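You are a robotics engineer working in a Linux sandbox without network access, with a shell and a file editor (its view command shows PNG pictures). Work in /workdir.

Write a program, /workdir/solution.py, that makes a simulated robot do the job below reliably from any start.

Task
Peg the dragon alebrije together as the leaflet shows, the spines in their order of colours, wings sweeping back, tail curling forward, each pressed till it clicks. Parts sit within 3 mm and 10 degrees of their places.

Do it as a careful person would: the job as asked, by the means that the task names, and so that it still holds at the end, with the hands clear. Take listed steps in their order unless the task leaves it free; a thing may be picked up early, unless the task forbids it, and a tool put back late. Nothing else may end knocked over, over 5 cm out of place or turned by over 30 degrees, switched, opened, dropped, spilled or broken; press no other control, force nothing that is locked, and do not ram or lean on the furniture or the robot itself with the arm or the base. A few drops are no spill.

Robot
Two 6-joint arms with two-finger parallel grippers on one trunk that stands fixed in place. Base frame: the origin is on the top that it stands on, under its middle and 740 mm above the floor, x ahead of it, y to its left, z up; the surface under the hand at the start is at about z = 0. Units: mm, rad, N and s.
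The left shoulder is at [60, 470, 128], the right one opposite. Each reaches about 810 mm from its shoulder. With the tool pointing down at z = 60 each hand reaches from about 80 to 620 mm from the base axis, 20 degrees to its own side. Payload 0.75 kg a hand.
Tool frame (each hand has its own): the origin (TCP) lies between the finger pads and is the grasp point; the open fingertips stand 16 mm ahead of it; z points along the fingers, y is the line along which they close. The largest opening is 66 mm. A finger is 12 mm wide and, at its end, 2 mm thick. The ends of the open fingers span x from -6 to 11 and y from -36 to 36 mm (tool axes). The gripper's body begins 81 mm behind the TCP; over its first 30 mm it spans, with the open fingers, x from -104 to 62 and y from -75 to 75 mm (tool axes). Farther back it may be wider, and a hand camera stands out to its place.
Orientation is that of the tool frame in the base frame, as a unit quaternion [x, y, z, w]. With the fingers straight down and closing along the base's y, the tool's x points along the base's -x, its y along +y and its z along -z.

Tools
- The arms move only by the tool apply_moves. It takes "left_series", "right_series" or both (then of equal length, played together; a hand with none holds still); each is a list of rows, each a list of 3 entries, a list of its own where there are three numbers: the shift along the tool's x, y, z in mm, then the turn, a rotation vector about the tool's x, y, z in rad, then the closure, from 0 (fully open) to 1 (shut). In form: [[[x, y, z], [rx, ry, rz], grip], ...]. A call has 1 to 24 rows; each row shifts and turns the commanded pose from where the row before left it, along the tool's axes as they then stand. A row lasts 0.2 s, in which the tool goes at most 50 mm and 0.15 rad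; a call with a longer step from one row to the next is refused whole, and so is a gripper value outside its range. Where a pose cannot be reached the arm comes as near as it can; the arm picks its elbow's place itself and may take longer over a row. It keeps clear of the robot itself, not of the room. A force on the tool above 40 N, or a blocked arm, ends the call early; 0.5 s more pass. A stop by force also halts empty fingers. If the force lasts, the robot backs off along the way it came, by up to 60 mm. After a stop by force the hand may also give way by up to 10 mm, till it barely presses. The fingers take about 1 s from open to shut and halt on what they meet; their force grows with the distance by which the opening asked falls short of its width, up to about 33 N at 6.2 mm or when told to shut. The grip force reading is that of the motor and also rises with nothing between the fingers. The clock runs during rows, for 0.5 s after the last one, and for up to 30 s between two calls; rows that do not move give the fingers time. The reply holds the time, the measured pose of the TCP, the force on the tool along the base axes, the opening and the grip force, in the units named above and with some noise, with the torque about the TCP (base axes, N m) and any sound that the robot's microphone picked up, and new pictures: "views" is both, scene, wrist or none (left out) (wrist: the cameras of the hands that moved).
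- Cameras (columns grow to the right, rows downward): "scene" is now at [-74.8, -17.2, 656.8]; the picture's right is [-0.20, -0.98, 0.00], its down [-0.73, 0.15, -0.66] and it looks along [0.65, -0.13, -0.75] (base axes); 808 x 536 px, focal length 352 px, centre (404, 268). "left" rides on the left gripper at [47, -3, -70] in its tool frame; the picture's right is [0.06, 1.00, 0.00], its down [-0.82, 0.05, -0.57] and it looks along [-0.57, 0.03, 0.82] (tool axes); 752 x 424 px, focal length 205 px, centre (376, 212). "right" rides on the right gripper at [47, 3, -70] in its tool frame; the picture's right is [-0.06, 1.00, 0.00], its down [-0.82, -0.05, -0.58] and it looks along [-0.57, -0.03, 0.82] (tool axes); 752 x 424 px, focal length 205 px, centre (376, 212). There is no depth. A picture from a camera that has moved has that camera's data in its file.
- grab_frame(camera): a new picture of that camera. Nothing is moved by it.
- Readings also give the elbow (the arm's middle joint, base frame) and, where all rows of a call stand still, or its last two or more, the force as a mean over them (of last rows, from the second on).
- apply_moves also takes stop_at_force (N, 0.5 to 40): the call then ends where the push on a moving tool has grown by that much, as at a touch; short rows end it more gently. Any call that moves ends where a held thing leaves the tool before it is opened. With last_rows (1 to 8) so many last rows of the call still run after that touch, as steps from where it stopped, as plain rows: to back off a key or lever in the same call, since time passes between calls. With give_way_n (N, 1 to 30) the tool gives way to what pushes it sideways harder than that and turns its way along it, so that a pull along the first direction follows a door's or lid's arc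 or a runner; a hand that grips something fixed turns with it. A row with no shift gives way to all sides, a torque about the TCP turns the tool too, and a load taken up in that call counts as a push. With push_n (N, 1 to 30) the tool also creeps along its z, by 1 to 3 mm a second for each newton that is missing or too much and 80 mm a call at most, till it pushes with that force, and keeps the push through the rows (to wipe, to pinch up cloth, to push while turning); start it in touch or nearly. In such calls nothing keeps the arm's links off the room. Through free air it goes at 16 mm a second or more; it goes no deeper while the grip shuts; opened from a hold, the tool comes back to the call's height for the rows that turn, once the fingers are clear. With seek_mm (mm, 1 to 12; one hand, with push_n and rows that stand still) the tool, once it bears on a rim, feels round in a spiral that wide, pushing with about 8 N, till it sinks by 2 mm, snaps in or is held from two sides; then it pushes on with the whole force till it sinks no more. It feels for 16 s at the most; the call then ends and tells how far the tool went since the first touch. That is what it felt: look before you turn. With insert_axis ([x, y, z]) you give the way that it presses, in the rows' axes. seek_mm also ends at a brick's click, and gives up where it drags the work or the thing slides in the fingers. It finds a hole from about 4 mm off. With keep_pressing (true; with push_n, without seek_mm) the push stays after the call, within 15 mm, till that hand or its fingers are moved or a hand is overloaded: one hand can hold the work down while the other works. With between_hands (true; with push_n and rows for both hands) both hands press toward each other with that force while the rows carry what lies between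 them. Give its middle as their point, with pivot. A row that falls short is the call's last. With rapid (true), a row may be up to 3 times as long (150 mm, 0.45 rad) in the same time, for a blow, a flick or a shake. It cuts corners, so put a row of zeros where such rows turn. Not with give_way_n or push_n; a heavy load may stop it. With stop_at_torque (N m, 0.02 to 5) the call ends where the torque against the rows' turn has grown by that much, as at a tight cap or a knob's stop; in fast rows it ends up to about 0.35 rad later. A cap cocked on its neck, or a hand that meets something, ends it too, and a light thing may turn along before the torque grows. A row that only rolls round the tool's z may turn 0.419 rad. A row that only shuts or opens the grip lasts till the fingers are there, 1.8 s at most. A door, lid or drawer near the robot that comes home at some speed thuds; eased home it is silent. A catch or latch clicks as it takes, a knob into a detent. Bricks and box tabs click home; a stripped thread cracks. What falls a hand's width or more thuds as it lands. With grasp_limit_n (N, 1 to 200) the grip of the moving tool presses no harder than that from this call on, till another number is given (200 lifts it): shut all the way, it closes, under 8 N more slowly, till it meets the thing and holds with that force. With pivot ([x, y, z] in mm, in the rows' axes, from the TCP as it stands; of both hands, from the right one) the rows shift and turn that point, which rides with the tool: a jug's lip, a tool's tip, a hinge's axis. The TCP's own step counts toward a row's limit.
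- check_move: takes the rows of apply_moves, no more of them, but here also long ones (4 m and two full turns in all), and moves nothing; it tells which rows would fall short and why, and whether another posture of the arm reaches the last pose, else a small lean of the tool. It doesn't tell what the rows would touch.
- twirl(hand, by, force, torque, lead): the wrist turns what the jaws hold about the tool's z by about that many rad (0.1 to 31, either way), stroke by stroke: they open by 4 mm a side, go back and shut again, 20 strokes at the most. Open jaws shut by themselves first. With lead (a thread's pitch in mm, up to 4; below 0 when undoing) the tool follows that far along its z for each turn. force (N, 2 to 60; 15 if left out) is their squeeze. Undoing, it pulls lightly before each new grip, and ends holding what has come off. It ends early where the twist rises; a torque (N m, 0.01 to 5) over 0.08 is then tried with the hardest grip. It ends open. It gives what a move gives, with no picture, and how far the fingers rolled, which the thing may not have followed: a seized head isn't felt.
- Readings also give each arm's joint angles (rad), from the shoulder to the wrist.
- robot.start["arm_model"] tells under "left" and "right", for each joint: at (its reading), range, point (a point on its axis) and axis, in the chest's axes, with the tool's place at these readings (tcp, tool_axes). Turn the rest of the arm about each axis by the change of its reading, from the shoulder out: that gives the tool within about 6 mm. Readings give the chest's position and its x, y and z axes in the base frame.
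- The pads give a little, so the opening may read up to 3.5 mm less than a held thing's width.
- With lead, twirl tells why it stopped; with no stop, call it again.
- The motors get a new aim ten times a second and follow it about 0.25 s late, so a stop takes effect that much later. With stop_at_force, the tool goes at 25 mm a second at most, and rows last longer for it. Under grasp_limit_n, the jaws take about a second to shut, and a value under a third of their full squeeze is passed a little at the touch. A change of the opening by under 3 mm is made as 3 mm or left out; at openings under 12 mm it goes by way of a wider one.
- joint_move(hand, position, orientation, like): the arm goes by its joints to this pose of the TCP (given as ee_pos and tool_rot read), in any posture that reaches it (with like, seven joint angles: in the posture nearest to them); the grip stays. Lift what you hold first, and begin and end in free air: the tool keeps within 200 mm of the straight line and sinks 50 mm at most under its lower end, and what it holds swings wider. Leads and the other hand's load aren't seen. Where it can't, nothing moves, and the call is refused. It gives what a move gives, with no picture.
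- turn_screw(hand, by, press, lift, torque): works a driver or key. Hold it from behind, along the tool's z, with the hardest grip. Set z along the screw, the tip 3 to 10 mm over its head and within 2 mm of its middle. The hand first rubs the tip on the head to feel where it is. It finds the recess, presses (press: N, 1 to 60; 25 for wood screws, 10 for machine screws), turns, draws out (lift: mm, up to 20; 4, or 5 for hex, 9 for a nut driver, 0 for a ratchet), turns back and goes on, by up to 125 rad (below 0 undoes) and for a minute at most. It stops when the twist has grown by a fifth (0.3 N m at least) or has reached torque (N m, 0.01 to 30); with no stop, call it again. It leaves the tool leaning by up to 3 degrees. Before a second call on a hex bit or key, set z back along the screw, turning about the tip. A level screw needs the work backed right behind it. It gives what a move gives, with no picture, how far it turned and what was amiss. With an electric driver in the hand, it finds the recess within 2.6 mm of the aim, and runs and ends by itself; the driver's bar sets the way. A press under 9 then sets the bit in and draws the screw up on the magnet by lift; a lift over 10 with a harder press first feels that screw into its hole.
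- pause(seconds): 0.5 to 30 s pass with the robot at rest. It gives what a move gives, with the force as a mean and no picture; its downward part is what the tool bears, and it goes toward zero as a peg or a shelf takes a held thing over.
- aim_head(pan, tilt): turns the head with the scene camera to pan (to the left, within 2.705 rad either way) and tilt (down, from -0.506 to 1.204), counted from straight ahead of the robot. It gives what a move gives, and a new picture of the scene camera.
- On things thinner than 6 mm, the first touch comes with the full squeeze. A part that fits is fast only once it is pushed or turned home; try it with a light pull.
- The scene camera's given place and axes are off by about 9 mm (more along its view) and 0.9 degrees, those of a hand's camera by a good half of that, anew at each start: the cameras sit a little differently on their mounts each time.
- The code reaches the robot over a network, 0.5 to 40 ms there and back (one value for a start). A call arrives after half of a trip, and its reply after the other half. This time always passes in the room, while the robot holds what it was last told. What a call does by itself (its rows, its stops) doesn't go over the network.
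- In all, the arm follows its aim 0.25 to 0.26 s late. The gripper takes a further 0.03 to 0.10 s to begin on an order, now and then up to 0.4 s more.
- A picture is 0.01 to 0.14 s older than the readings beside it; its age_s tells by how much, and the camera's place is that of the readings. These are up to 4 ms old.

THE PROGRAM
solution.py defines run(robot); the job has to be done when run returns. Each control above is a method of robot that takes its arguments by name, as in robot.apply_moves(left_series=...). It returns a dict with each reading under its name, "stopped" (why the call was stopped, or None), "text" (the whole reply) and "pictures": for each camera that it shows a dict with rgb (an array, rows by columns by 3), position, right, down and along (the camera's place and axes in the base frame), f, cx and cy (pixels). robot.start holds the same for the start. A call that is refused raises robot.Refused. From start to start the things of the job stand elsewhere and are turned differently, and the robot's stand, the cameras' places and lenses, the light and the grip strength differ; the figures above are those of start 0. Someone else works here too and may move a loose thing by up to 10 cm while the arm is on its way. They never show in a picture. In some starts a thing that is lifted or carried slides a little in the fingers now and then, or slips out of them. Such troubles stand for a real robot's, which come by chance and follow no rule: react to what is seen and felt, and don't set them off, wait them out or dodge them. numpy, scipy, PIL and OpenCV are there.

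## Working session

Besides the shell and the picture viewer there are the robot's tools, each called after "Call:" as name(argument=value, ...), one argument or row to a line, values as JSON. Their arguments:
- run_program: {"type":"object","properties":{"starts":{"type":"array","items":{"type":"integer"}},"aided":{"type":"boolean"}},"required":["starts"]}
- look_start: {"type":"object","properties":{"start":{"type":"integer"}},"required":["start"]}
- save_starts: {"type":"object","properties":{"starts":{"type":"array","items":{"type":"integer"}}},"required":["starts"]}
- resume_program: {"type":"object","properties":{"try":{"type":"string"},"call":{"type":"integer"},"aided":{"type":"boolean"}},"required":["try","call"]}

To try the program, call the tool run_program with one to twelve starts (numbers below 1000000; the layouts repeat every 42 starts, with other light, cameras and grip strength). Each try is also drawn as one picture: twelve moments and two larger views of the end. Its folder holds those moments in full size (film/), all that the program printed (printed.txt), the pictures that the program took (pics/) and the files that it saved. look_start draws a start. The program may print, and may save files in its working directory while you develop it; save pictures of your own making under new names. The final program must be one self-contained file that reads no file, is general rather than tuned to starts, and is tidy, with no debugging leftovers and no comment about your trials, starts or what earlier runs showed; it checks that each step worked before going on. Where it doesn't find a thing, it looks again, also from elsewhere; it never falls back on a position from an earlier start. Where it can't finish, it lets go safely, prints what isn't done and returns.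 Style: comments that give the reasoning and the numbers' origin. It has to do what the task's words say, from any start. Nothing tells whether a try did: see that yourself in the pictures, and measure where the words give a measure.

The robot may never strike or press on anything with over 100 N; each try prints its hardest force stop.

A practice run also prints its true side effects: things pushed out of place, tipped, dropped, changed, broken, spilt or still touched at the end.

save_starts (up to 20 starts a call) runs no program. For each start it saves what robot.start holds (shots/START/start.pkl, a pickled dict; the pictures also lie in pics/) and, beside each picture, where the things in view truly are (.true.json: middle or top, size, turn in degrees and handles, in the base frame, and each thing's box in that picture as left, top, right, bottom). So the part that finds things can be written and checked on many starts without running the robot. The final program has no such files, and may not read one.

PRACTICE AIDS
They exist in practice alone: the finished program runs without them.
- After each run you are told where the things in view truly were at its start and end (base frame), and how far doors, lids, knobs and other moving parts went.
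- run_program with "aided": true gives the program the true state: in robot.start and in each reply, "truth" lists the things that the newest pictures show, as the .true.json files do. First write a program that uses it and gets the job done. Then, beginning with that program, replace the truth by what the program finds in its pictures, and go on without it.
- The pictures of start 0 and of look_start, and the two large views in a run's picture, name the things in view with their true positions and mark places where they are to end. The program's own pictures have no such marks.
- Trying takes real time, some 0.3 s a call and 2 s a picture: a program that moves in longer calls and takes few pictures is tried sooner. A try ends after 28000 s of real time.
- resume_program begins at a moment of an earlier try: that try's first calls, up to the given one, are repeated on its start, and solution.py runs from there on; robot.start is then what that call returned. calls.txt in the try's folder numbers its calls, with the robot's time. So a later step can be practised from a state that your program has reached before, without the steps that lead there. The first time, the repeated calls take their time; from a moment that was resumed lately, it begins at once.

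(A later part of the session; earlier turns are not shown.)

```bash
cd /workdir; ls; ls src dev runs; cat src/a_geom.py
```

```text
__pycache__
dev
pics
runs
shots
solution.py
src
start0
tmp
dev:
col1.py
core.py
dbg.py
e1.py
e_common.py
fing1.py
fitshape.py
hyst.py
kin1.py
kin2.py
lg.py
mk.sh
mont.py
rel.py
sfm1.py
sfm2.py
sfm3.py
sh.py
sweep.py
t1.py
t2.py
tab.py
x1.py
x2.py
x3.py
x_base.py

runs:
002_start1
005_start6
006_start6
007_start3
008_start6
009_start6

src:
a_geom.py
b_vision.py
c_rig.py
import cv2
import numpy as np
from scipy import ndimage
from scipy.optimize import least_squares, linear_sum_assignment
from scipy.spatial.transform import Rotation

# ---------------------------------------------------------------------------
# Frames: 4 x 4 matrices, in mm and rad.
# ---------------------------------------------------------------------------


def frame(axes=np.eye(3), origin=(0, 0, 0)):
    T = np.eye(4)
    T[:3, :3], T[:3, 3] = axes, origin
    return T


def shift(x=0.0, y=0.0, z=0.0):
    return frame(origin=(x, y, z))


def turn(x=0.0, y=0.0, z=0.0):
    return frame(Rotation.from_rotvec([x, y, z]).as_matrix())


def from6(v):
    return shift(*v[:3]) @ turn(*v[3:6])


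def to6(T):
    return np.r_[T[:3, 3], Rotation.from_matrix(T[:3, :3]).as_rotvec()]


def inv(T):
    return frame(T[:3, :3].T, -T[:3, :3].T @ T[:3, 3])


def carry(T, points):
    return np.asarray(points, float) @ T[:3, :3].T + T[:3, 3]


def on_table(x, y, yaw):
    return shift(x, y) @ turn(z=yaw)


def yaw_of(T):
    return np.arctan2(T[1, 0], T[0, 0])


def wrap(angle):
    return (angle + np.pi) % (2 * np.pi) - np.pi


def jacobian(function, x, step=1e-4):
    base = function(x)
    return base, np.array([function(x + step * e) - base for e in np.eye(len(x))]).T / step


DOWN = frame(np.diag([-1.0, 1.0, -1.0]))  # fingers down, hand camera on the -x side
```

```bash
cd /workdir; cat src/b_vision.py
```

```text
# ---------------------------------------------------------------------------
# Pictures
# ---------------------------------------------------------------------------


class View:
    """A picture with the pinhole camera that took it (x right, y down, z ahead)."""

    def __init__(self, picture, pose, zoom=1.0):
        self.rgb = np.asarray(picture["rgb"], np.float32)[..., :3]
        self.pose = pose
        self.f = picture["f"] * zoom
        self.centre = np.array([picture["cx"], picture["cy"]]) - 0.5  # to pixel indices

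    def project(self, points, T=np.eye(4)):
        p = carry(inv(self.pose) @ T, points)
        return self.f * p[..., :2] / np.maximum(p[..., 2:], 1.0) + self.centre

    def holds(self, uv, margin=2):
        size = np.array(self.rgb.shape[1::-1])
        return np.all((uv >= margin) & (uv < size - 1 - margin), axis=-1)

    def sample(self, uv, image=None):
        flat = np.asarray(uv, np.float32).reshape(-1, uv.shape[-2], 2)
        image = self.rgb if image is None else image
        out = cv2.remap(image, flat, None, cv2.INTER_LINEAR, borderMode=cv2.BORDER_REPLICATE)
        return out.reshape(uv.shape[:-1] + image.shape[2:])


def camera_pose(picture):
    axes = np.array([picture["right"], picture["down"], picture["along"]], float).T
    return frame(Rotation.from_matrix(axes).as_matrix(), picture["position"])


def fit_pose(view, T, spread, points, uv, normals=None, noise=0.3, start=None):
    """Pose that brings model points onto their pixels, or onto the edges through them.

    T with its spread (6 standard deviations, in its own axes) is what is expected. Returns the
    pose, each point's miss in px, and the picture's evidence: a 7 x 8 matrix E such that
    |E @ (change of pose, relative change of focal length, 1)| is the misfit in standard deviations.
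    """
    def miss(pose, zoom=0.0):
        d = (view.project(points, pose) - view.centre) * (1 + zoom) + view.centre - uv
        return d if normals is None else np.sum(d * normals, axis=1, keepdims=True)

    pose = T if start is None else start
    prior = np.diag(1 / np.asarray(spread, float) ** 2)
    noise *= max(1.0, len(points) / 40) ** 0.5  # close neighbours share their errors
    for scale in (4, 2.5, 1.5, 1, 0.7, 0.7, None):  # a Cauchy weight (px) that narrows as the fit closes in
        r, J = jacobian(lambda v: miss(pose @ from6(v), v[6]).ravel(), np.zeros(7))
        size = np.linalg.norm(r.reshape(len(points), -1), axis=1)
        weight = np.repeat(1 / (noise * np.hypot(1, size / (scale or 0.7))), len(r) // len(points))
        r, J = weight * r, weight[:, None] * J
        if scale is None:
            return pose, size, np.linalg.qr(np.vstack([np.c_[J, r], np.zeros((8, 8))]), mode="r")[:7]
        J = J[:, :6]
        pose = pose @ from6(-np.linalg.solve(J.T @ J + prior, J.T @ r + prior @ to6(inv(T) @ pose)))


def trace_edge(view, T, a, b, inside, reach, strength):
    """Follow the straight model edge a-b in the picture, at most reach px from its expected place.

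    strength(inner colours, outer colours) rates a step from 0 to 1. The line with the best sum
    wins, so wood grain and parts standing in front of the edge do not mislead. Returns the
    model points, their pixels, the edge's normals and the mean rating along the line.
    """
    points = np.linspace(a, b, 60)
    uv = view.project(points, T)
    keep = view.holds(uv, 4) & (carry(inv(view.pose) @ T, points)[:, 2] > 15)
    length = np.linalg.norm(uv[keep][-1] - uv[keep][0]) if keep.sum() > 5 else 0
    if length < 6:
        return np.zeros((0, 3)), np.zeros((0, 2)), np.zeros((0, 2)), 0.0
    stride = max(1, int(2 * keep.sum() / length))
    points, uv = points[keep][::stride], uv[keep][::stride]
    along = (uv[-1] - uv[0]) / np.linalg.norm(uv[-1] - uv[0])
    normal = np.array([-along[1], along[0]])
    normal *= np.sign(normal @ (uv[0] - view.project(np.array(inside, float), T)))
    steps = np.arange(-2 * int(reach) - 8, 2 * int(reach) + 9)  # half pixels
    colours = view.sample(uv[:, None] + 0.5 * steps[:, None] * normal)
    smooth = ndimage.uniform_filter1d(colours, 3, axis=1)
    rating = strength(smooth[:, :-8], smooth[:, 8:])[:, 4:-4]
    rating = rating * (0.8 + 0.2 * np.tanh(np.abs(smooth[:, 7:-9] - smooth[:, 9:-7]).sum(2) / 60))
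    share = (uv - uv[0]) @ along / ((uv[-1] - uv[0]) @ along)
    ends = np.arange(rating.shape[1])
    pairs = np.array([(i, j) for i in ends for j in ends if abs(i - j) <= 4 + 0.25 * length])
    lines = np.rint(pairs[:, :1] * (1 - share) + pairs[:, 1:] * share).astype(int)
    rows = np.arange(len(uv))
    line = lines[np.argmax(rating[rows, lines].sum(1))]
    # The step lies where the colour is half way from the inner to the outer one.
    window = colours[rows[:, None], line[:, None] + 8 + np.arange(-5, 6)]
    inner, outer = window[:, :2].mean(1), window[:, -2:].mean(1)
    span = outer - inner
    mix = np.einsum("nkc,nc->nk", window - inner[:, None], span) / (np.sum(span ** 2, 1)[:, None] + 1e-6)
    offset = 0.5 * (steps[line + 8] + np.sum(0.5 - np.clip(mix[:, 1:-1], 0, 1), axis=1))
    good = rating[rows, line] > 0.35
    return (points[good], (uv + offset[:, None] * normal)[good], np.tile(normal, (good.sum(), 1)),
            rating[rows, line].mean())


def brightness_step(inner, outer):
    return np.log((inner.sum(-1) + 20) / (outer.sum(-1) + 20))


# Outline of a finger in the tool frame, y counted outward from its gripping face: the tip's
# two inner corners, the end of the far edge, the tip's outer corner, the end of the outer edge.
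# Triangulated from hand pictures; it agrees with the stated 12 mm width and 2 mm tip.
FINGER = np.array([[7.1, 0, 15.8], [-2.6, 0, 16], [-11.8, 0, -40], [7.1, 1.7, 15.8], [14, 7.9, -10]])
FINGER_EDGES = ((3, 4, 0.06, 0.9), (0, 1, 0.2, 0.8), (1, 2, 0.05, 0.85))


def finger_edges(opening):
    for side in (-1, 1):
        corners = (FINGER + [0, opening / 2 - 0.5, 0]) * [1, side, 1]
        for i, j, first, last in FINGER_EDGES:
            a, d = corners[i], corners[j] - corners[i]
            yield a + first * d, a + last * d, corners.mean(0)


def darker_inside(inner, outer):
    return np.clip(-brightness_step(inner, outer) / 0.6, 0, 1) * (inner.max(-1) < 110)


def find_fingers(shots):
    """Pose of the fingers in the tool frame that the camera data name, from (view, opening) pairs.

    The camera's stated place is off by up to about a centimetre, far more than a slot forgives.
    """
    axis = np.arange(-21, 21.1, 1.5)
    tries = np.stack(np.meshgrid(axis, axis, axis), -1).reshape(-1, 3)
    rating = 0
    for view, opening in shots:  # several backgrounds, since a dark one hides the fingers
        soft = cv2.GaussianBlur(view.rgb, (0, 0), 1.5)
        for a, b, inside in finger_edges(opening):
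            p, q, c = view.project(np.array([a, b, inside]))
            normal = np.array([p[1] - q[1], q[0] - p[0]]) / np.linalg.norm(q - p)
            normal *= 4 * np.sign(normal @ (p - c))
            uv = view.project(np.linspace(a, b, 5) + tries[:, None])
            rating += darker_inside(view.sample(uv - normal, soft), view.sample(uv + normal, soft)).mean(1)
    T = shift(*tries[np.argmax(rating)])
    for reach in (8, 3):
        found = [trace_edge(v, T, a, b, c, reach, darker_inside) for v, w in shots for a, b, c in finger_edges(w)]
        points, uv, normals = (np.concatenate([f[k] for f in found]) for k in range(3))
        if len(points) < 40:
            return None
        T, miss, _ = fit_pose(view, np.eye(4), [6, 6, 6, 0.004, 0.004, 0.004], points, uv, normals, 0.4, T)
    return T if np.mean(miss < 1) > 0.7 and np.mean([f[3] for f in found]) > 0.5 else None


# ---------------------------------------------------------------------------
# The drying boards
# ---------------------------------------------------------------------------

BOARD = np.array([[-100, -60, 18], [100, -60, 18], [100, 60, 18], [-100, 60, 18]], float)


def yellowness(rgb):
    """About 0.045 higher on the pale boards than on the oak top, whatever the light and shade."""
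    return np.log(rgb + 8) @ np.array([-0.62, 1.0, -0.38], np.float32)


def fit_board(view, T, spread, reach):
    """Pose of a board from the four edges of its top, or None where they are not seen."""
    inner = np.stack(np.meshgrid(np.linspace(-85, 85, 12), np.linspace(-48, 48, 8), [18]), -1).reshape(-1, 3)
    pose = T
    for reach in (reach, max(3, reach / 3), 3):
        uv = view.project(inner, pose)
        if view.holds(uv).sum() < 10:
            return None
        wood = np.median(yellowness(view.sample(uv[view.holds(uv)])))
        eye = carry(inv(pose), view.pose[:3, 3])
        found = []
        for a, b in zip(BOARD, np.roll(BOARD, -1, axis=0)):
            side_shows = (eye - a)[:2] @ (a + b)[:2] > 4 * np.linalg.norm((a + b)[:2])

            def strength(inner, outer):
                lighter = np.clip(brightness_step(inner, outer) / 0.2, -0.5, 1)
                paler = np.clip((yellowness(inner) - yellowness(outer)) / 0.035, -0.5, 1)
                rating = lighter if side_shows else 0.6 * paler + 0.4 * lighter
                plain = (np.abs(yellowness(inner) - wood) < 0.035) & (np.abs(yellowness(outer) - wood) < 0.11)
                return rating * plain * (brightness_step(inner, outer) < 1.3)

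            found.append(trace_edge(view, pose, a, b, (0, 0, 18), reach, strength))
        found = [f for f in found if f[3] > 0.15 and len(f[0]) > 6]
        if len(found) < 2:
            return None
        points, uv, normals = (np.concatenate([f[k] for f in found]) for k in range(3))
        pose, miss, evidence = fit_pose(view, T, spread, points, uv, normals, 0.4, pose)
    close = points[miss < 1]
    long_edges, ends = np.sum(np.abs(close[:, 1]) > 59.9), np.sum(np.abs(close[:, 0]) > 99.9)
    return (pose, evidence) if long_edges > 15 and ends > 8 and len(close) > 0.7 * len(points) else None


# ---------------------------------------------------------------------------
# The dragon's body: origin on the table under its middle, x toward the tail.
# All figures are triangulated from hand pictures and scaled to its 321 x 124 mm.
# ---------------------------------------------------------------------------

SLOTS = np.array([[-38 + 24.5 * k, 0, z] for k, z in enumerate([84.6, 87.2, 87.8, 87.7, 86.8, 85.0, 82.4])]
                 + [[-122, -13.5, 118.9], [-122, 13.5, 118.9], [-86, -20, 122.4], [-86, 20, 122.4],
                    [140, 0, 77.7], [-13.5, -29, 83.7], [-13.5, 29, 83.7]])
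# Cross sections: x, half width, height of the ridge. The neck lies between -69 and -58.
SECTIONS = np.array([
    [-160, 12, 104.3], [-143, 21, 111.7], [-122, 29, 119.6], [-90, 33, 124.2], [-76, 32, 122.8],
    [-69, 28, 120.9], [-58, 24, 81.8], [-38, 34, 85.0], [-12, 41, 87.5], [25, 43.5, 88.0],
    [60, 41, 86.9], [90, 36, 84.6], [120, 29, 81.0], [145, 20, 76.9], [158, 13, 72.7]])


def upper_side(x, y):
    """Points of the dragon's upper side, and whether they lie on its well-measured middle part."""
    width, ridge = (np.interp(x, SECTIONS[:, 0], SECTIONS[:, k]) for k in (1, 2))
    u = np.minimum(np.abs(y) / width, 1)
    z = ridge - width * (np.where(x < -63, 0.05, 0.11) * u ** 2 + 0.3 * u ** 6)
    return np.stack([x, y, z], -1), (u < 0.86) & (np.abs(x) < 157) & ((x < -70) | (x > -56))


def find_slots(view):
    """Centres of black blobs with a cream ring round them."""
    low, high, grey = view.rgb.min(2), view.rgb.max(2), view.rgb.mean(2)
    cream = cv2.dilate(cv2.GaussianBlur(low, (0, 0), 0.8), np.ones((15, 15), np.uint8))
    dark = (grey < 0.5 * cream) & (high - low < 0.3 * cream) & (cream > 70)
    _, labels, boxes, _ = cv2.connectedComponentsWithStats(dark.astype(np.uint8), connectivity=4)
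    square, centres = np.ones((3, 3), np.uint8), []
    for label, (x, y, w, h, area) in enumerate(boxes):
        if label == 0 or not 8 <= area <= 1500 or not view.holds(np.array([[x, y], [x + w, y + h]]), 4).all():
            continue
        box = np.s_[y - 4:y + h + 4, x - 4:x + w + 4]
        blob = (labels[box] == label).astype(np.uint8)
        grown = cv2.dilate(blob, square)
        ring = cv2.dilate(grown, square) > grown
        level = np.median(cream[box][blob > 0])
        if np.mean(low[box][ring] > 0.68 * level) < 0.8 or np.percentile(grey[box][blob > 0], 25) > 0.35 * level:
            continue
        light, black = np.median(grey[box][ring]), np.percentile(grey[box][blob > 0], 40)
        weight = np.maximum(np.clip((light - grey[box]) / (light - black), 0, 1) * grown, cv2.erode(blob, square))
        centres.append(np.array(ndimage.center_of_mass(weight))[::-1] + [x - 4, y - 4])
    return np.array(centres).reshape(-1, 2)


def fit_slots(view, T, spread):
    """Pose of the bare dragon from the pattern of its slots, or None."""
    seen = find_slots(view)
    if len(seen) < 8:
        return None

    def pair(uv, limit):
        distance = np.linalg.norm(uv[:, None] - seen, axis=2)
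        near = distance.min(1) < limit
        return near, seen[distance.argmin(1)[near]]

    tries = [T @ on_table(x, y, a) for x in range(-32, 33, 4) for y in range(-32, 33, 4)
             for a in np.radians(range(-12, 13, 3))]
    uv = np.array([view.project(SLOTS, t) for t in tries])
    rating = np.exp(-(np.linalg.norm(uv[:, :, None] - seen, axis=3).min(2) / 7) ** 2).sum(1)
    best = None
    for index in np.argsort(-rating)[:8]:
        pose = tries[index]
        for limit in (11, 7, 4):
            near, pixels = pair(view.project(SLOTS, pose), limit)
            if near.sum() < 6:
                break
            pose, miss, evidence = fit_pose(view, T, spread, SLOTS[near], pixels, None, 0.15, pose)
        else:
            count = np.sum(miss < 1)
            if count >= 9 and (best is None or count > best[0]):
                best = count, pose, evidence
    return best and best[1:]


class Paint:
    """The dragon's painted pattern as seen from above, learnt while its slots are still empty.

    Later pictures show few free slots; the pattern still gives the whole pose, and it does
    not repeat, so one slot is never taken for its neighbour.
    """
    CELL = 0.7  # mm, about what a pixel of a hand camera covers at work

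    def __init__(self):
        self.points, self.valid = upper_side(*self.grid(0))
        self.colour = np.zeros(self.points.shape, np.float32)
        self.weight = np.zeros(self.valid.shape, np.float32)

    def grid(self, border):
        return np.meshgrid(self.CELL * np.arange(-230 - border, 231 + border),
                           self.CELL * np.arange(-60 - border, 61 + border))

    def learn(self, view, T):
        uv = view.project(self.points, T)
        ray = carry(inv(T), view.pose[:3, 3]) - self.points
        steep = np.clip(ray[..., 2] / np.linalg.norm(ray, axis=2), 0, 1)
        black = cv2.morphologyEx((view.rgb.max(2) < 85).astype(np.uint8), cv2.MORPH_OPEN, np.ones((5, 5)))
        _, labels, boxes, _ = cv2.connectedComponentsWithStats(black)
        fingers = cv2.dilate(black * (boxes[labels, 4] > 2000).astype(np.uint8), np.ones((9, 9)))
        weight = view.holds(uv) * (view.sample(uv, fingers) == 0) * steep ** 10 * (steep > 0.6)
        self.colour += view.sample(uv) * weight[..., None]
        self.weight += weight

    def match(self, view, T, reach):
        """Patches of the pattern, and the pixels where they show within reach mm of pose T."""
        half, border = 10, int(reach / self.CELL) + 1
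        pattern = self.colour / (self.weight[..., None] + 1e-9)
        x, y = self.grid(border)
        # The step down at the neck would tear the picture apart, so head and back are unrolled separately.
        unrolled = []
        for low, high in ((-157, -70), (-56, 157)):
            surface = upper_side(np.clip(x, low, high), y)[0]
            surface[..., 0] = x
            uv = view.project(surface, T)
            unrolled.append((uv, view.sample(uv), view.holds(uv, 14)))
        usable = ndimage.uniform_filter((self.valid & (self.weight > 1e-3)).astype(float), 2 * half + 1) > 0.9
        points, pixels = [], []
        for i in range(half, usable.shape[0] - half, 9):
            for j in range(half, usable.shape[1] - half, 9):
                uv, image, shown = unrolled[int(self.points[i, j, 0] > -63)]
                patch = pattern[i - half:i + half + 1, j - half:j + half + 1]
                if not usable[i, j] or not shown[i + border, j + border] or patch.std((0, 1)).max() < 25:
                    continue
                size = half + 2 * border + 1
                score = cv2.matchTemplate(image[i - half:i + size, j - half:j + size], patch, cv2.TM_CCOEFF_NORMED)
                r, c = np.unravel_index(np.argmax(score), score.shape)
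                if score[r, c] < 0.8 or not (0 < r < 2 * border and 0 < c < 2 * border):
                    continue
                peak = [k + 0.5 * (s[0] - s[2]) / (s[0] - 2 * s[1] + s[2] - 1e-9)
                        for k, s in ((i + r, score[r - 1:r + 2, c]), (j + c, score[r, c - 1:c + 2]))]
                points.append(self.points[i, j])
                pixels.append([ndimage.map_coordinates(uv[..., k], np.array(peak)[:, None], order=1)[0] for k in (0, 1)])
        return np.array(points).reshape(-1, 3), np.array(pixels).reshape(-1, 2)

    def fit(self, view, T, spread, reach):
        pose = T
        for reach in (reach, 4, 2):
            points, pixels = self.match(view, pose, reach)
            if len(points) < 10:
                return None
            if reach > 4:  # start from the shift that most patches agree on
                moved = pixels - view.project(points, pose)
                agree = np.linalg.norm(moved[:, None] - moved, axis=2) < 0.5 * reach
                chosen = agree[np.argmax(agree.sum(1))]
                points, pixels = points[chosen], pixels[chosen]
            pose, miss, evidence = fit_pose(view, T, spread, points, pixels, None, 0.4, pose)
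        return (pose, evidence) if np.sum(miss < 1.2) >= max(12, 0.6 * len(miss)) else None
```

```bash
cd /workdir; cat src/c_rig.py; cat dev/e_common.py; cat dev/e1.py; cat dev/mk.sh dev/dbg.py dev/sh.py dev/core.py
```

```text
# ---------------------------------------------------------------------------
# The arms, and what is learnt about their errors
# ---------------------------------------------------------------------------


class Arm:
    """One arm. Its "read" poses are those of the motors; "true" ones are corrected by the cameras."""

    def __init__(self, rig, name, first):
        start = rig.robot.start
        model = start["arm_model"][name]
        points = np.array(model["point"], float)
        self.rig, self.name = rig, name
        self.side = 1 if name == "left" else -1
        self.errors = slice(first, first + 13)  # in the filter: 6 joint offsets, the camera's mount and lens
        self.shoulder = points[1] + start["chest position"]
        self.upper, self.fore = np.linalg.norm(points[3] - points[1]), np.linalg.norm(points[5] - points[3])
        self.hand = np.linalg.norm(model["tcp"] - points[5])
        upper = points[3] - points[1]
        self.crank = np.arctan2(upper @ np.cross(model["axis"][1], [0, 0, 1]), upper[2]) - model["at"][1]
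        self.take(start)
        self.command, self.grip = self.read, 0.0
        self.mount = inv(self.read) @ camera_pose(start["pictures"][name])
        self.fingers = inv(self.mount)  # in the camera's frame

    def take(self, reply):
        axes = Rotation.from_quat(reply[self.name + "_tool_rot"]).as_matrix()
        self.read = frame(axes, reply[self.name + "_ee_pos"])
        self.opening = reply[self.name + "_grip_width"]
        self.force = np.array(reply.get(self.name + "_mean force", reply[self.name + "_force"]), float)

    def forward(self, q):
        T = shift(*self.shoulder) @ turn(z=q[0]) @ turn(y=q[1] + self.crank) @ shift(z=self.upper)
        T = T @ turn(y=q[2] - self.crank) @ shift(z=self.fore)
        return T @ turn(z=q[3]) @ turn(y=q[4]) @ turn(z=q[5]) @ shift(z=self.hand)

    def joints(self, T):
        """Elbow-up joint angles for a pose; beyond reach, those of the stretched arm."""
        wrist = carry(T, [0, 0, -self.hand]) - self.shoulder
        bend = (wrist @ wrist - self.upper ** 2 - self.fore ** 2) / (2 * self.upper * self.fore)
        bend = np.arccos(np.clip(bend, -1, 1))
        lean = (np.arctan2(np.hypot(*wrist[:2]), wrist[2])
                - np.arctan2(self.fore * np.sin(bend), self.upper + self.fore * np.cos(bend)))
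        azimuth = np.arctan2(wrist[1], wrist[0])
        M = (turn(z=azimuth) @ turn(y=lean + bend))[:3, :3].T @ T[:3, :3]
        return np.array([azimuth, lean - self.crank, bend + self.crank, np.arctan2(M[1, 2], M[0, 2]),
                         np.arccos(np.clip(M[2, 2], -1, 1)), np.arctan2(M[2, 1], -M[2, 0])])

    def slack(self, T):
        """Least room (rad) to a joint's limit, the stretched elbow or the straight wrist."""
        q = self.joints(T)
        return min(q[1] + 1.8, 1.22 - q[1], q[2] - 0.4, 3.1 - q[2], 2.0 - abs(q[3]),
                   q[4] - 0.15, 2.199 - q[4], 3.05 - abs(q[5]))

    def camera(self, read=None, state=None):
        read = self.read if read is None else read
        error = (self.rig.state if state is None else state)[self.errors]
        q = self.joints(read)
        return self.forward(q + error[:6]) @ inv(self.forward(q)) @ read @ self.mount @ from6(error[6:12])

    def tool(self, read=None):
        return self.camera(read) @ self.fingers

    def reading_for(self, target):
        read = target
        for _ in range(3):
            read = read @ inv(self.tool(read)) @ target
        return read

    def view(self, picture):
        return View(picture, self.camera(), self.zoom)

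    @property
    def zoom(self):
        return 1 + self.rig.state[self.errors][-1]

    def rows(self, goals, stride=30.0, swing=0.13):
        """Rows along straight lines through read poses; the wrist turns the way that its joints allow."""
        rows, here = [], self.command
        for goal in goals:
            start, q0, q1 = here, self.joints(here), self.joints(goal)
            way = goal[:3, 3] - start[:3, 3]
            direct = np.linalg.norm(to6(inv(start) @ goal)[3:])
            by_joints = max(direct, abs(q1[5] - q0[5])) > 0.6

            def between(share):
                if by_joints:
                    return frame(self.forward(q0 + share * (q1 - q0))[:3, :3], start[:3, 3] + share * way)
                return start @ from6(share * to6(inv(start) @ goal))

            probe = [between(s) for s in np.linspace(0, 1, 9)]
            turning = 8 * max(np.linalg.norm(to6(inv(a) @ b)[3:]) for a, b in zip(probe, probe[1:]))
            count = int(max(np.linalg.norm(way) / stride, turning / swing)) + 1
            for k in range(1, count + 1):
                step = to6(inv(here) @ between(k / count))
                rows.append([step[:3].tolist(), step[3:].tolist(), self.grip])
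                here = here @ from6(step)
        return rows

    def still(self, count):
        return [[[0, 0, 0], [0, 0, 0], self.grip] for _ in range(count)]

    def play(self, rows, look=False, **options):
        """Send rows, 24 to a call. After a stop, the command is taken to be where the tool is."""
        for k in range(0, len(rows), 24):
            views = "wrist" if look and k + 24 >= len(rows) else "none"
            reply = self.rig.call("apply_moves", views=views, **{self.name + "_series": rows[k:k + 24]}, **options)
            for row in rows[k:k + 24]:
                self.command = self.command @ from6(row[0] + row[1])
            if reply["stopped"]:
                self.command = self.read
                break
        return reply

    def move(self, *targets, stride=30.0, rest=0, **options):
        return self.play(self.rows([self.reading_for(t) for t in targets], stride) + self.still(rest), **options)

    def open_to(self, width, **options):
        self.grip = float(np.clip(1 - width / 66, 0, 1))
        return self.play(self.still(2), **options)

    def look(self):
        return self.play(self.still(1), look=True)["pictures"][self.name]


class Rig:
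    """The robot, with a Kalman filter over its errors and the places of the things on the table."""
    SCENE = slice(26, 33)
    THINGS = {"dragon": slice(33, 36), "left board": slice(36, 39), "right board": slice(39, 42)}

    def __init__(self, robot):
        self.robot = robot
        self.state = np.zeros(42)
        # The stated errors: a few degrees over the joints, half a degree and some mm in a camera's mount.
        arm = [0.015, 0.015, 0.015, 0.03, 0.03, 0.04] + [7] * 3 + [0.006] * 3 + [0.008]
        self.covariance = np.diag(np.array(arm * 2 + [9] * 3 + [0.016] * 3 + [0.008] + [30, 30, 0.2] * 3, float) ** 2)
        self.left, self.right = self.arms = Arm(self, "left", 0), Arm(self, "right", 13)

    def call(self, name, **arguments):
        reply = getattr(self.robot, name)(**arguments)
        for arm in self.arms:
            if arm.name + "_ee_pos" in reply:
                arm.take(reply)
        return reply

    def place(self, thing):
        return on_table(*self.state[self.THINGS[thing]])

    def forget(self, thing, T=None):
        """Treat a thing as moved, to T if that is given."""
        part = self.THINGS[thing]
        if T is not None:
            self.state[part] = T[0, 3], T[1, 3], yaw_of(T)
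        self.covariance[part, :] = self.covariance[:, part] = 0
        self.covariance[part, part] = np.diag([30.0, 30.0, 0.2]) ** 2

    def update(self, eye, thing, seen, evidence):
        """Take in a thing's pose as seen in the frame of a camera (an arm's, or the head's).

        Returns False where it fits no flat place on the table, as when the thing is tilted.
        """
        part, zoom, size = self.THINGS[thing], eye.zoom, len(self.state)

        def misfit(x):
            change = to6(inv(eye.camera(state=x) @ from6(x[size:]) @ seen) @ on_table(*x[part]))
            return evidence @ np.r_[change, (1 + x[eye.errors][-1]) / zoom - 1, 1]

        # A single camera pose scatters by about 0.3 mm and 0.1 degrees round the model.
        scatter = np.diag([0.35] * 3 + [0.002] * 3) ** 2
        for moved in (False, True):
            if moved:
                self.forget(thing, eye.camera() @ seen)
            x = self.state
            for _ in range(2):
                r, J = jacobian(misfit, np.r_[x, np.zeros(6)])
                H = J[:, :size]
                r = r + H @ (self.state - x)
                S = H @ self.covariance @ H.T + J[:, size:] @ scatter @ J[:, size:].T + np.eye(7)
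                gain = self.covariance @ H.T @ np.linalg.inv(S)
                x = self.state - gain @ r
            if r @ np.linalg.solve(S, r) < 27:  # chi-square of 7 values, passed once in 3000
                self.state, self.covariance = x, self.covariance - gain @ S @ gain.T
                return True
        return False

    def spread(self, eye, thing):
        """Standard deviations of a thing's expected pose before a camera, allowing for a small push."""
        part, T = self.THINGS[thing], inv(eye.camera()) @ self.place(thing)
        _, J = jacobian(lambda x: to6(inv(eye.camera(state=x) @ T) @ on_table(*x[part])), self.state)
        return np.sqrt(np.diag(J @ self.covariance @ J.T) + np.array([8, 8, 0.7, 0.004, 0.004, 0.05]) ** 2)


def aim(point,yaw,pitch=0.0,distance=170.0,above=0.3):
    T=turn(z=yaw)@DOWN@turn(y=pitch);a=0.61-above
    return shift(*(np.array(point)-carry(T,np.array([47,0,-70.])+distance*np.array([-np.sin(a),0,np.cos(a)]))))@T
def observe(rig,arm,thing,paint=None,pic=None,reach=15):
    view=arm.view(pic or arm.look());sp=rig.spread(arm,thing);T=rig.place(thing)
    r=(paint.fit(view,T,sp,reach) if paint else fit_slots(view,T,sp)) if thing=='dragon' else fit_board(view,T,sp,reach*1.5)
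    if r is None: dbg('not seen',thing);return None
    Z=inv(view.pose)@r[0];ok=rig.update(arm,thing,Z,r[1]);dbg(arm.name,thing,'innov',d6(inv(T)@r[0]),ok,'->',rig.state[rig.THINGS[thing]]*[1,1,57.3],round(arm.zoom,4))
    return arm.camera()@Z
def setup(robot):
    rig=Rig(robot);TT=robot.start['truth'];g=lambda n:[t for t in TT if t['name']==n][0]
    t=g('dragon body');rig.forget('dragon',on_table(*t['centre'][:2],np.radians(t['yaw'])))
    t=g('purple spine');rig.forget('left board',on_table(*t['centre'][:2],np.radians(t['yaw']))@shift(0,-30))
    t=g('green tail');rig.forget('right board',on_table(*t['centre'][:2],np.radians(t['yaw']))@shift(-67.3,-30))
    paint=Paint()
    for arm in rig.arms: arm.move(shift(260,arm.side*330,250)@DOWN)
    for arm in rig.arms:
        D=rig.place('dragon');ya=yaw_of(D);ya=wrap(ya+np.pi/2) if abs(wrap(ya+np.pi/2))<np.pi/2 else wrap(ya-np.pi/2)
        raw=[];fs=[]
        for k,(s,dy,pitch,dist) in enumerate(((-20,0,0,180),(-20,-0.5*arm.side,-0.35,200))):
            arm.move(aim(carry(D,[s,0,100]),ya+dy,pitch,dist));pic=arm.look()
            T=observe(rig,arm,'dragon',pic=pic)
            if T is not None: paint.learn(arm.view(pic),T)
        B=rig.place(arm.name+' board');shots=[];arm.move(shift(260,arm.side*330,250)@DOWN)
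        for dy,pitch,w in((0,0,66),(np.pi/2,0,40),(np.pi/2,-0.5,66)):
            arm.grip=1-w/66;arm.move(aim(carry(B,[0,0,18]),yaw_of(B)+dy,pitch,255 if arm.side<0 else 200))
            pic=arm.look();shots.append((pic,arm.opening))
            observe(rig,arm,arm.name+' board',pic=pic)
        F=find_fingers([(View(p,arm.mount,arm.zoom),w) for p,w in shots]);arm.fingers=inv(arm.mount)@F;dbg('fingers',d6(F),'cal',np.degrees(rig.state[arm.errors][:6]),d6(arm.mount@from6(rig.state[arm.errors][6:12])@arm.fingers))
    return rig,paint
def settle(arm,target,point=(0,0,0),tol=0.5,n=6,tag=''):
    arm.move(target)
    for k in range(n):
        T=arm.tool();e=carry(target,point)-carry(T,point);r=to6(target@inv(T))[3:]
        dbg('  settle',tag,e,np.degrees(r),arm.force)
        if np.linalg.norm(e[:2])<tol and abs(e[2])<2*tol: break
        p=carry(arm.command,point);arm.play(arm.rows([shift(*(p+e))@turn(*(0.5*r))@shift(*-p)@arm.command]))
def run(robot):
    rig,paint=setup(robot);L,R=rig.arms
    R.move(shift(230,-200,230)@turn(z=np.pi/2)@DOWN)
    B=rig.place('left board');G=turn(z=0)@DOWN@shift(-2.5,0,0);G=shift(z=24)@G   # fingers in the part's frame
    L.open_to(30);part=B@shift(25,-30,18)
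    L.move(part@shift(z=60)@G,rest=1);B=observe(rig,L,'left board');part=B@shift(25,-30,18)
    settle(L,part@shift(z=12)@G);B=observe(rig,L,'left board');part=B@shift(25,-30,18)
    a=L.command;L.play(L.rows([shift(*(carry(part@G,[0,0,0])-L.tool()[:3,3]))@a]));dbg('at',d6(inv(part@G)@L.tool()))
    L.open_to(0);dbg('closed',L.opening,L.force);B=observe(rig,L,'left board');held=inv(L.tool())@B@shift(25,-30,18);dbg('held',d6(held@G))
    for k in range(8): L.play(L.rows([shift(z=4)@L.command]));dbg('lift',L.tool()[:3,3],L.force,L.opening)
    observe(rig,L,'left board');L.move(shift(z=120)@L.tool())
    # show it to the right camera
    R.move(shift(200,-10,215)@turn(z=np.pi/2)@DOWN@turn(y=-0.9),rest=1)
    for ya in(0,-0.8,-1.57): L.move(shift(200,110,215)@turn(z=ya)@DOWN,rest=2);R.look()
    L.look();dbg('held in',d6(held))
    R.move(shift(230,-200,230)@turn(z=np.pi/2)@DOWN)
    D=rig.place('dragon');flip=turn(z=np.pi)
    tgt=lambda h:D@shift(*SLOTS[6])@shift(z=h)@flip@inv(held)
    L.move(tgt(50),rest=1);D=observe(rig,L,'dragon',paint)
    tip=carry(held,[0,0,-14])
    settle(L,tgt(22),tip);D=observe(rig,L,'dragon',paint)
    for k in range(16):
        T=L.tool();p=carry(inv(D@shift(*SLOTS[6])),carry(T,tip));dbg('tip',p,L.force,L.opening)
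        e=D[:3,:3]@[-p[0],-p[1],0] if p[2]>0 else np.zeros(3)
        L.play(L.rows([shift(e[0],e[1],-2.5)@L.command]))
        if k%3==2: D=observe(rig,L,'dragon',paint)
    L.open_to(30);L.move(shift(z=60)@L.tool());observe(rig,L,'dragon',paint)
#!/bin/bash
# mk.sh exp.py : experiment build
cd /workdir; cat src/a_geom.py src/b_vision.py src/c_rig.py "$@" dev/dbg.py > solution.py; python3 -m py_compile solution.py

# ---- development aids (not in the final file) ----
import pickle as _pk, traceback as _tb
np.set_printoptions(precision=2,suppress=True,linewidth=220)
_LOG=[];_TXT=open('dbg.txt','w');_ST={'t':0,'n':0}
def dbg(*a): print(f"[{_ST['n']} {_ST['t']:.0f}]",*a,file=_TXT,flush=True)
def d6(T): v=to6(T); v[3:]=np.degrees(v[3:]); return v
_call=Rig.call
def _logged(self,name,**kw):
    rep=_call(self,name,**kw);_ST['t']=rep.get('time',_ST['t']);_ST['n']+=name not in('grab_frame','check_move')
    d={k:v for k,v in rep.items() if k!='pictures'};d.update(call=name,n=_ST['n'],kw={k:v for k,v in kw.items() if 'series' not in k})
    d['pictures']={c:{**p,'rgb':cv2.imencode('.png',np.asarray(p['rgb']))[1]} for c,p in rep.get('pictures',{}).items()}
    d['cam']={a.name:a.camera() for a in self.arms};d['tool']={a.name:a.tool() for a in self.arms};d['zoom']={a.name:a.zoom for a in self.arms};d['state']=self.state.copy()
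    _LOG.append(d)
    extra=[l for l in rep['text'].split('\n') if not l.startswith(('time','left_','right_','left j','right j','chest','head','taken'))]
    if extra or rep.get('stopped'): dbg('REPLY',rep.get('stopped'),extra)
    if d['pictures']: dbg('PIC',sum(len(e['pictures']) for e in _LOG)-1,*d['pictures'])
    _ST['rig']=self
    return rep
Rig.call=_logged
_run=run
def run(robot):
    try: _run(robot)
    except Exception: dbg(_tb.format_exc()); print(_tb.format_exc()[-600:])
    finally: _pk.dump(_LOG,open('log.pkl','wb'))
# sh.py run cols width crop(x0,y0,x1,y1|-) ids...
from lg import *
import sys
P=pics(load(sys.argv[1]));ids=[int(a) for a in sys.argv[5:]]
c=None if sys.argv[4]=='-' else [int(a) for a in sys.argv[4].split(',')]
mont([bgr(P[i][2])[c[1]:c[3],c[0]:c[2]] if c else bgr(P[i][2]) for i in ids],int(sys.argv[2]),int(sys.argv[3]),'/workdir/tmp/m.png',ids)
import glob
for _f in sorted(glob.glob('/workdir/src/[a-z]_*.py')): exec(compile(open(_f).read(),_f,'exec'))
import pickle,time
from mont import mont
from lg import load,pics,bgr
def readpose(d,h): return frame(Rotation.from_quat(d[h+'_tool_rot']).as_matrix(),d[h+'_ee_pos'])
def d6(T): v=to6(T); v[3:]=np.degrees(v[3:]); return v
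def vw(e):
    d,c,p=e; return View(p,d['cam'][c],d['zoom'][c]) if c!='scene' else View(p,camera_pose(p))
class Canvas:
    def __init__(s,v,k=2): s.k=k;s.v=v;s.im=cv2.resize(np.ascontiguousarray(v.rgb[...,::-1]).astype(np.uint8),None,fx=k,fy=k,interpolation=cv2.INTER_CUBIC)
    def px(s,uv): return np.rint(((np.array(uv)+.5)*s.k-.5)*16).astype(np.int32)
    def poly(s,X,T=np.eye(4),col=(0,0,255),closed=True): cv2.polylines(s.im,[s.px(s.v.project(np.array(X,float),T))],closed,col,1,cv2.LINE_AA,4);return s
    def dots(s,uv,col=(0,255,0),r=1):
        for p in s.px(uv): cv2.circle(s.im,(int(p[0]),int(p[1])),r*16,col,-1,cv2.LINE_AA,4)
        return s
    def crop(s,x0,y0,x1,y1): return s.im[y0*s.k:y1*s.k,x0*s.k:x1*s.k]
```

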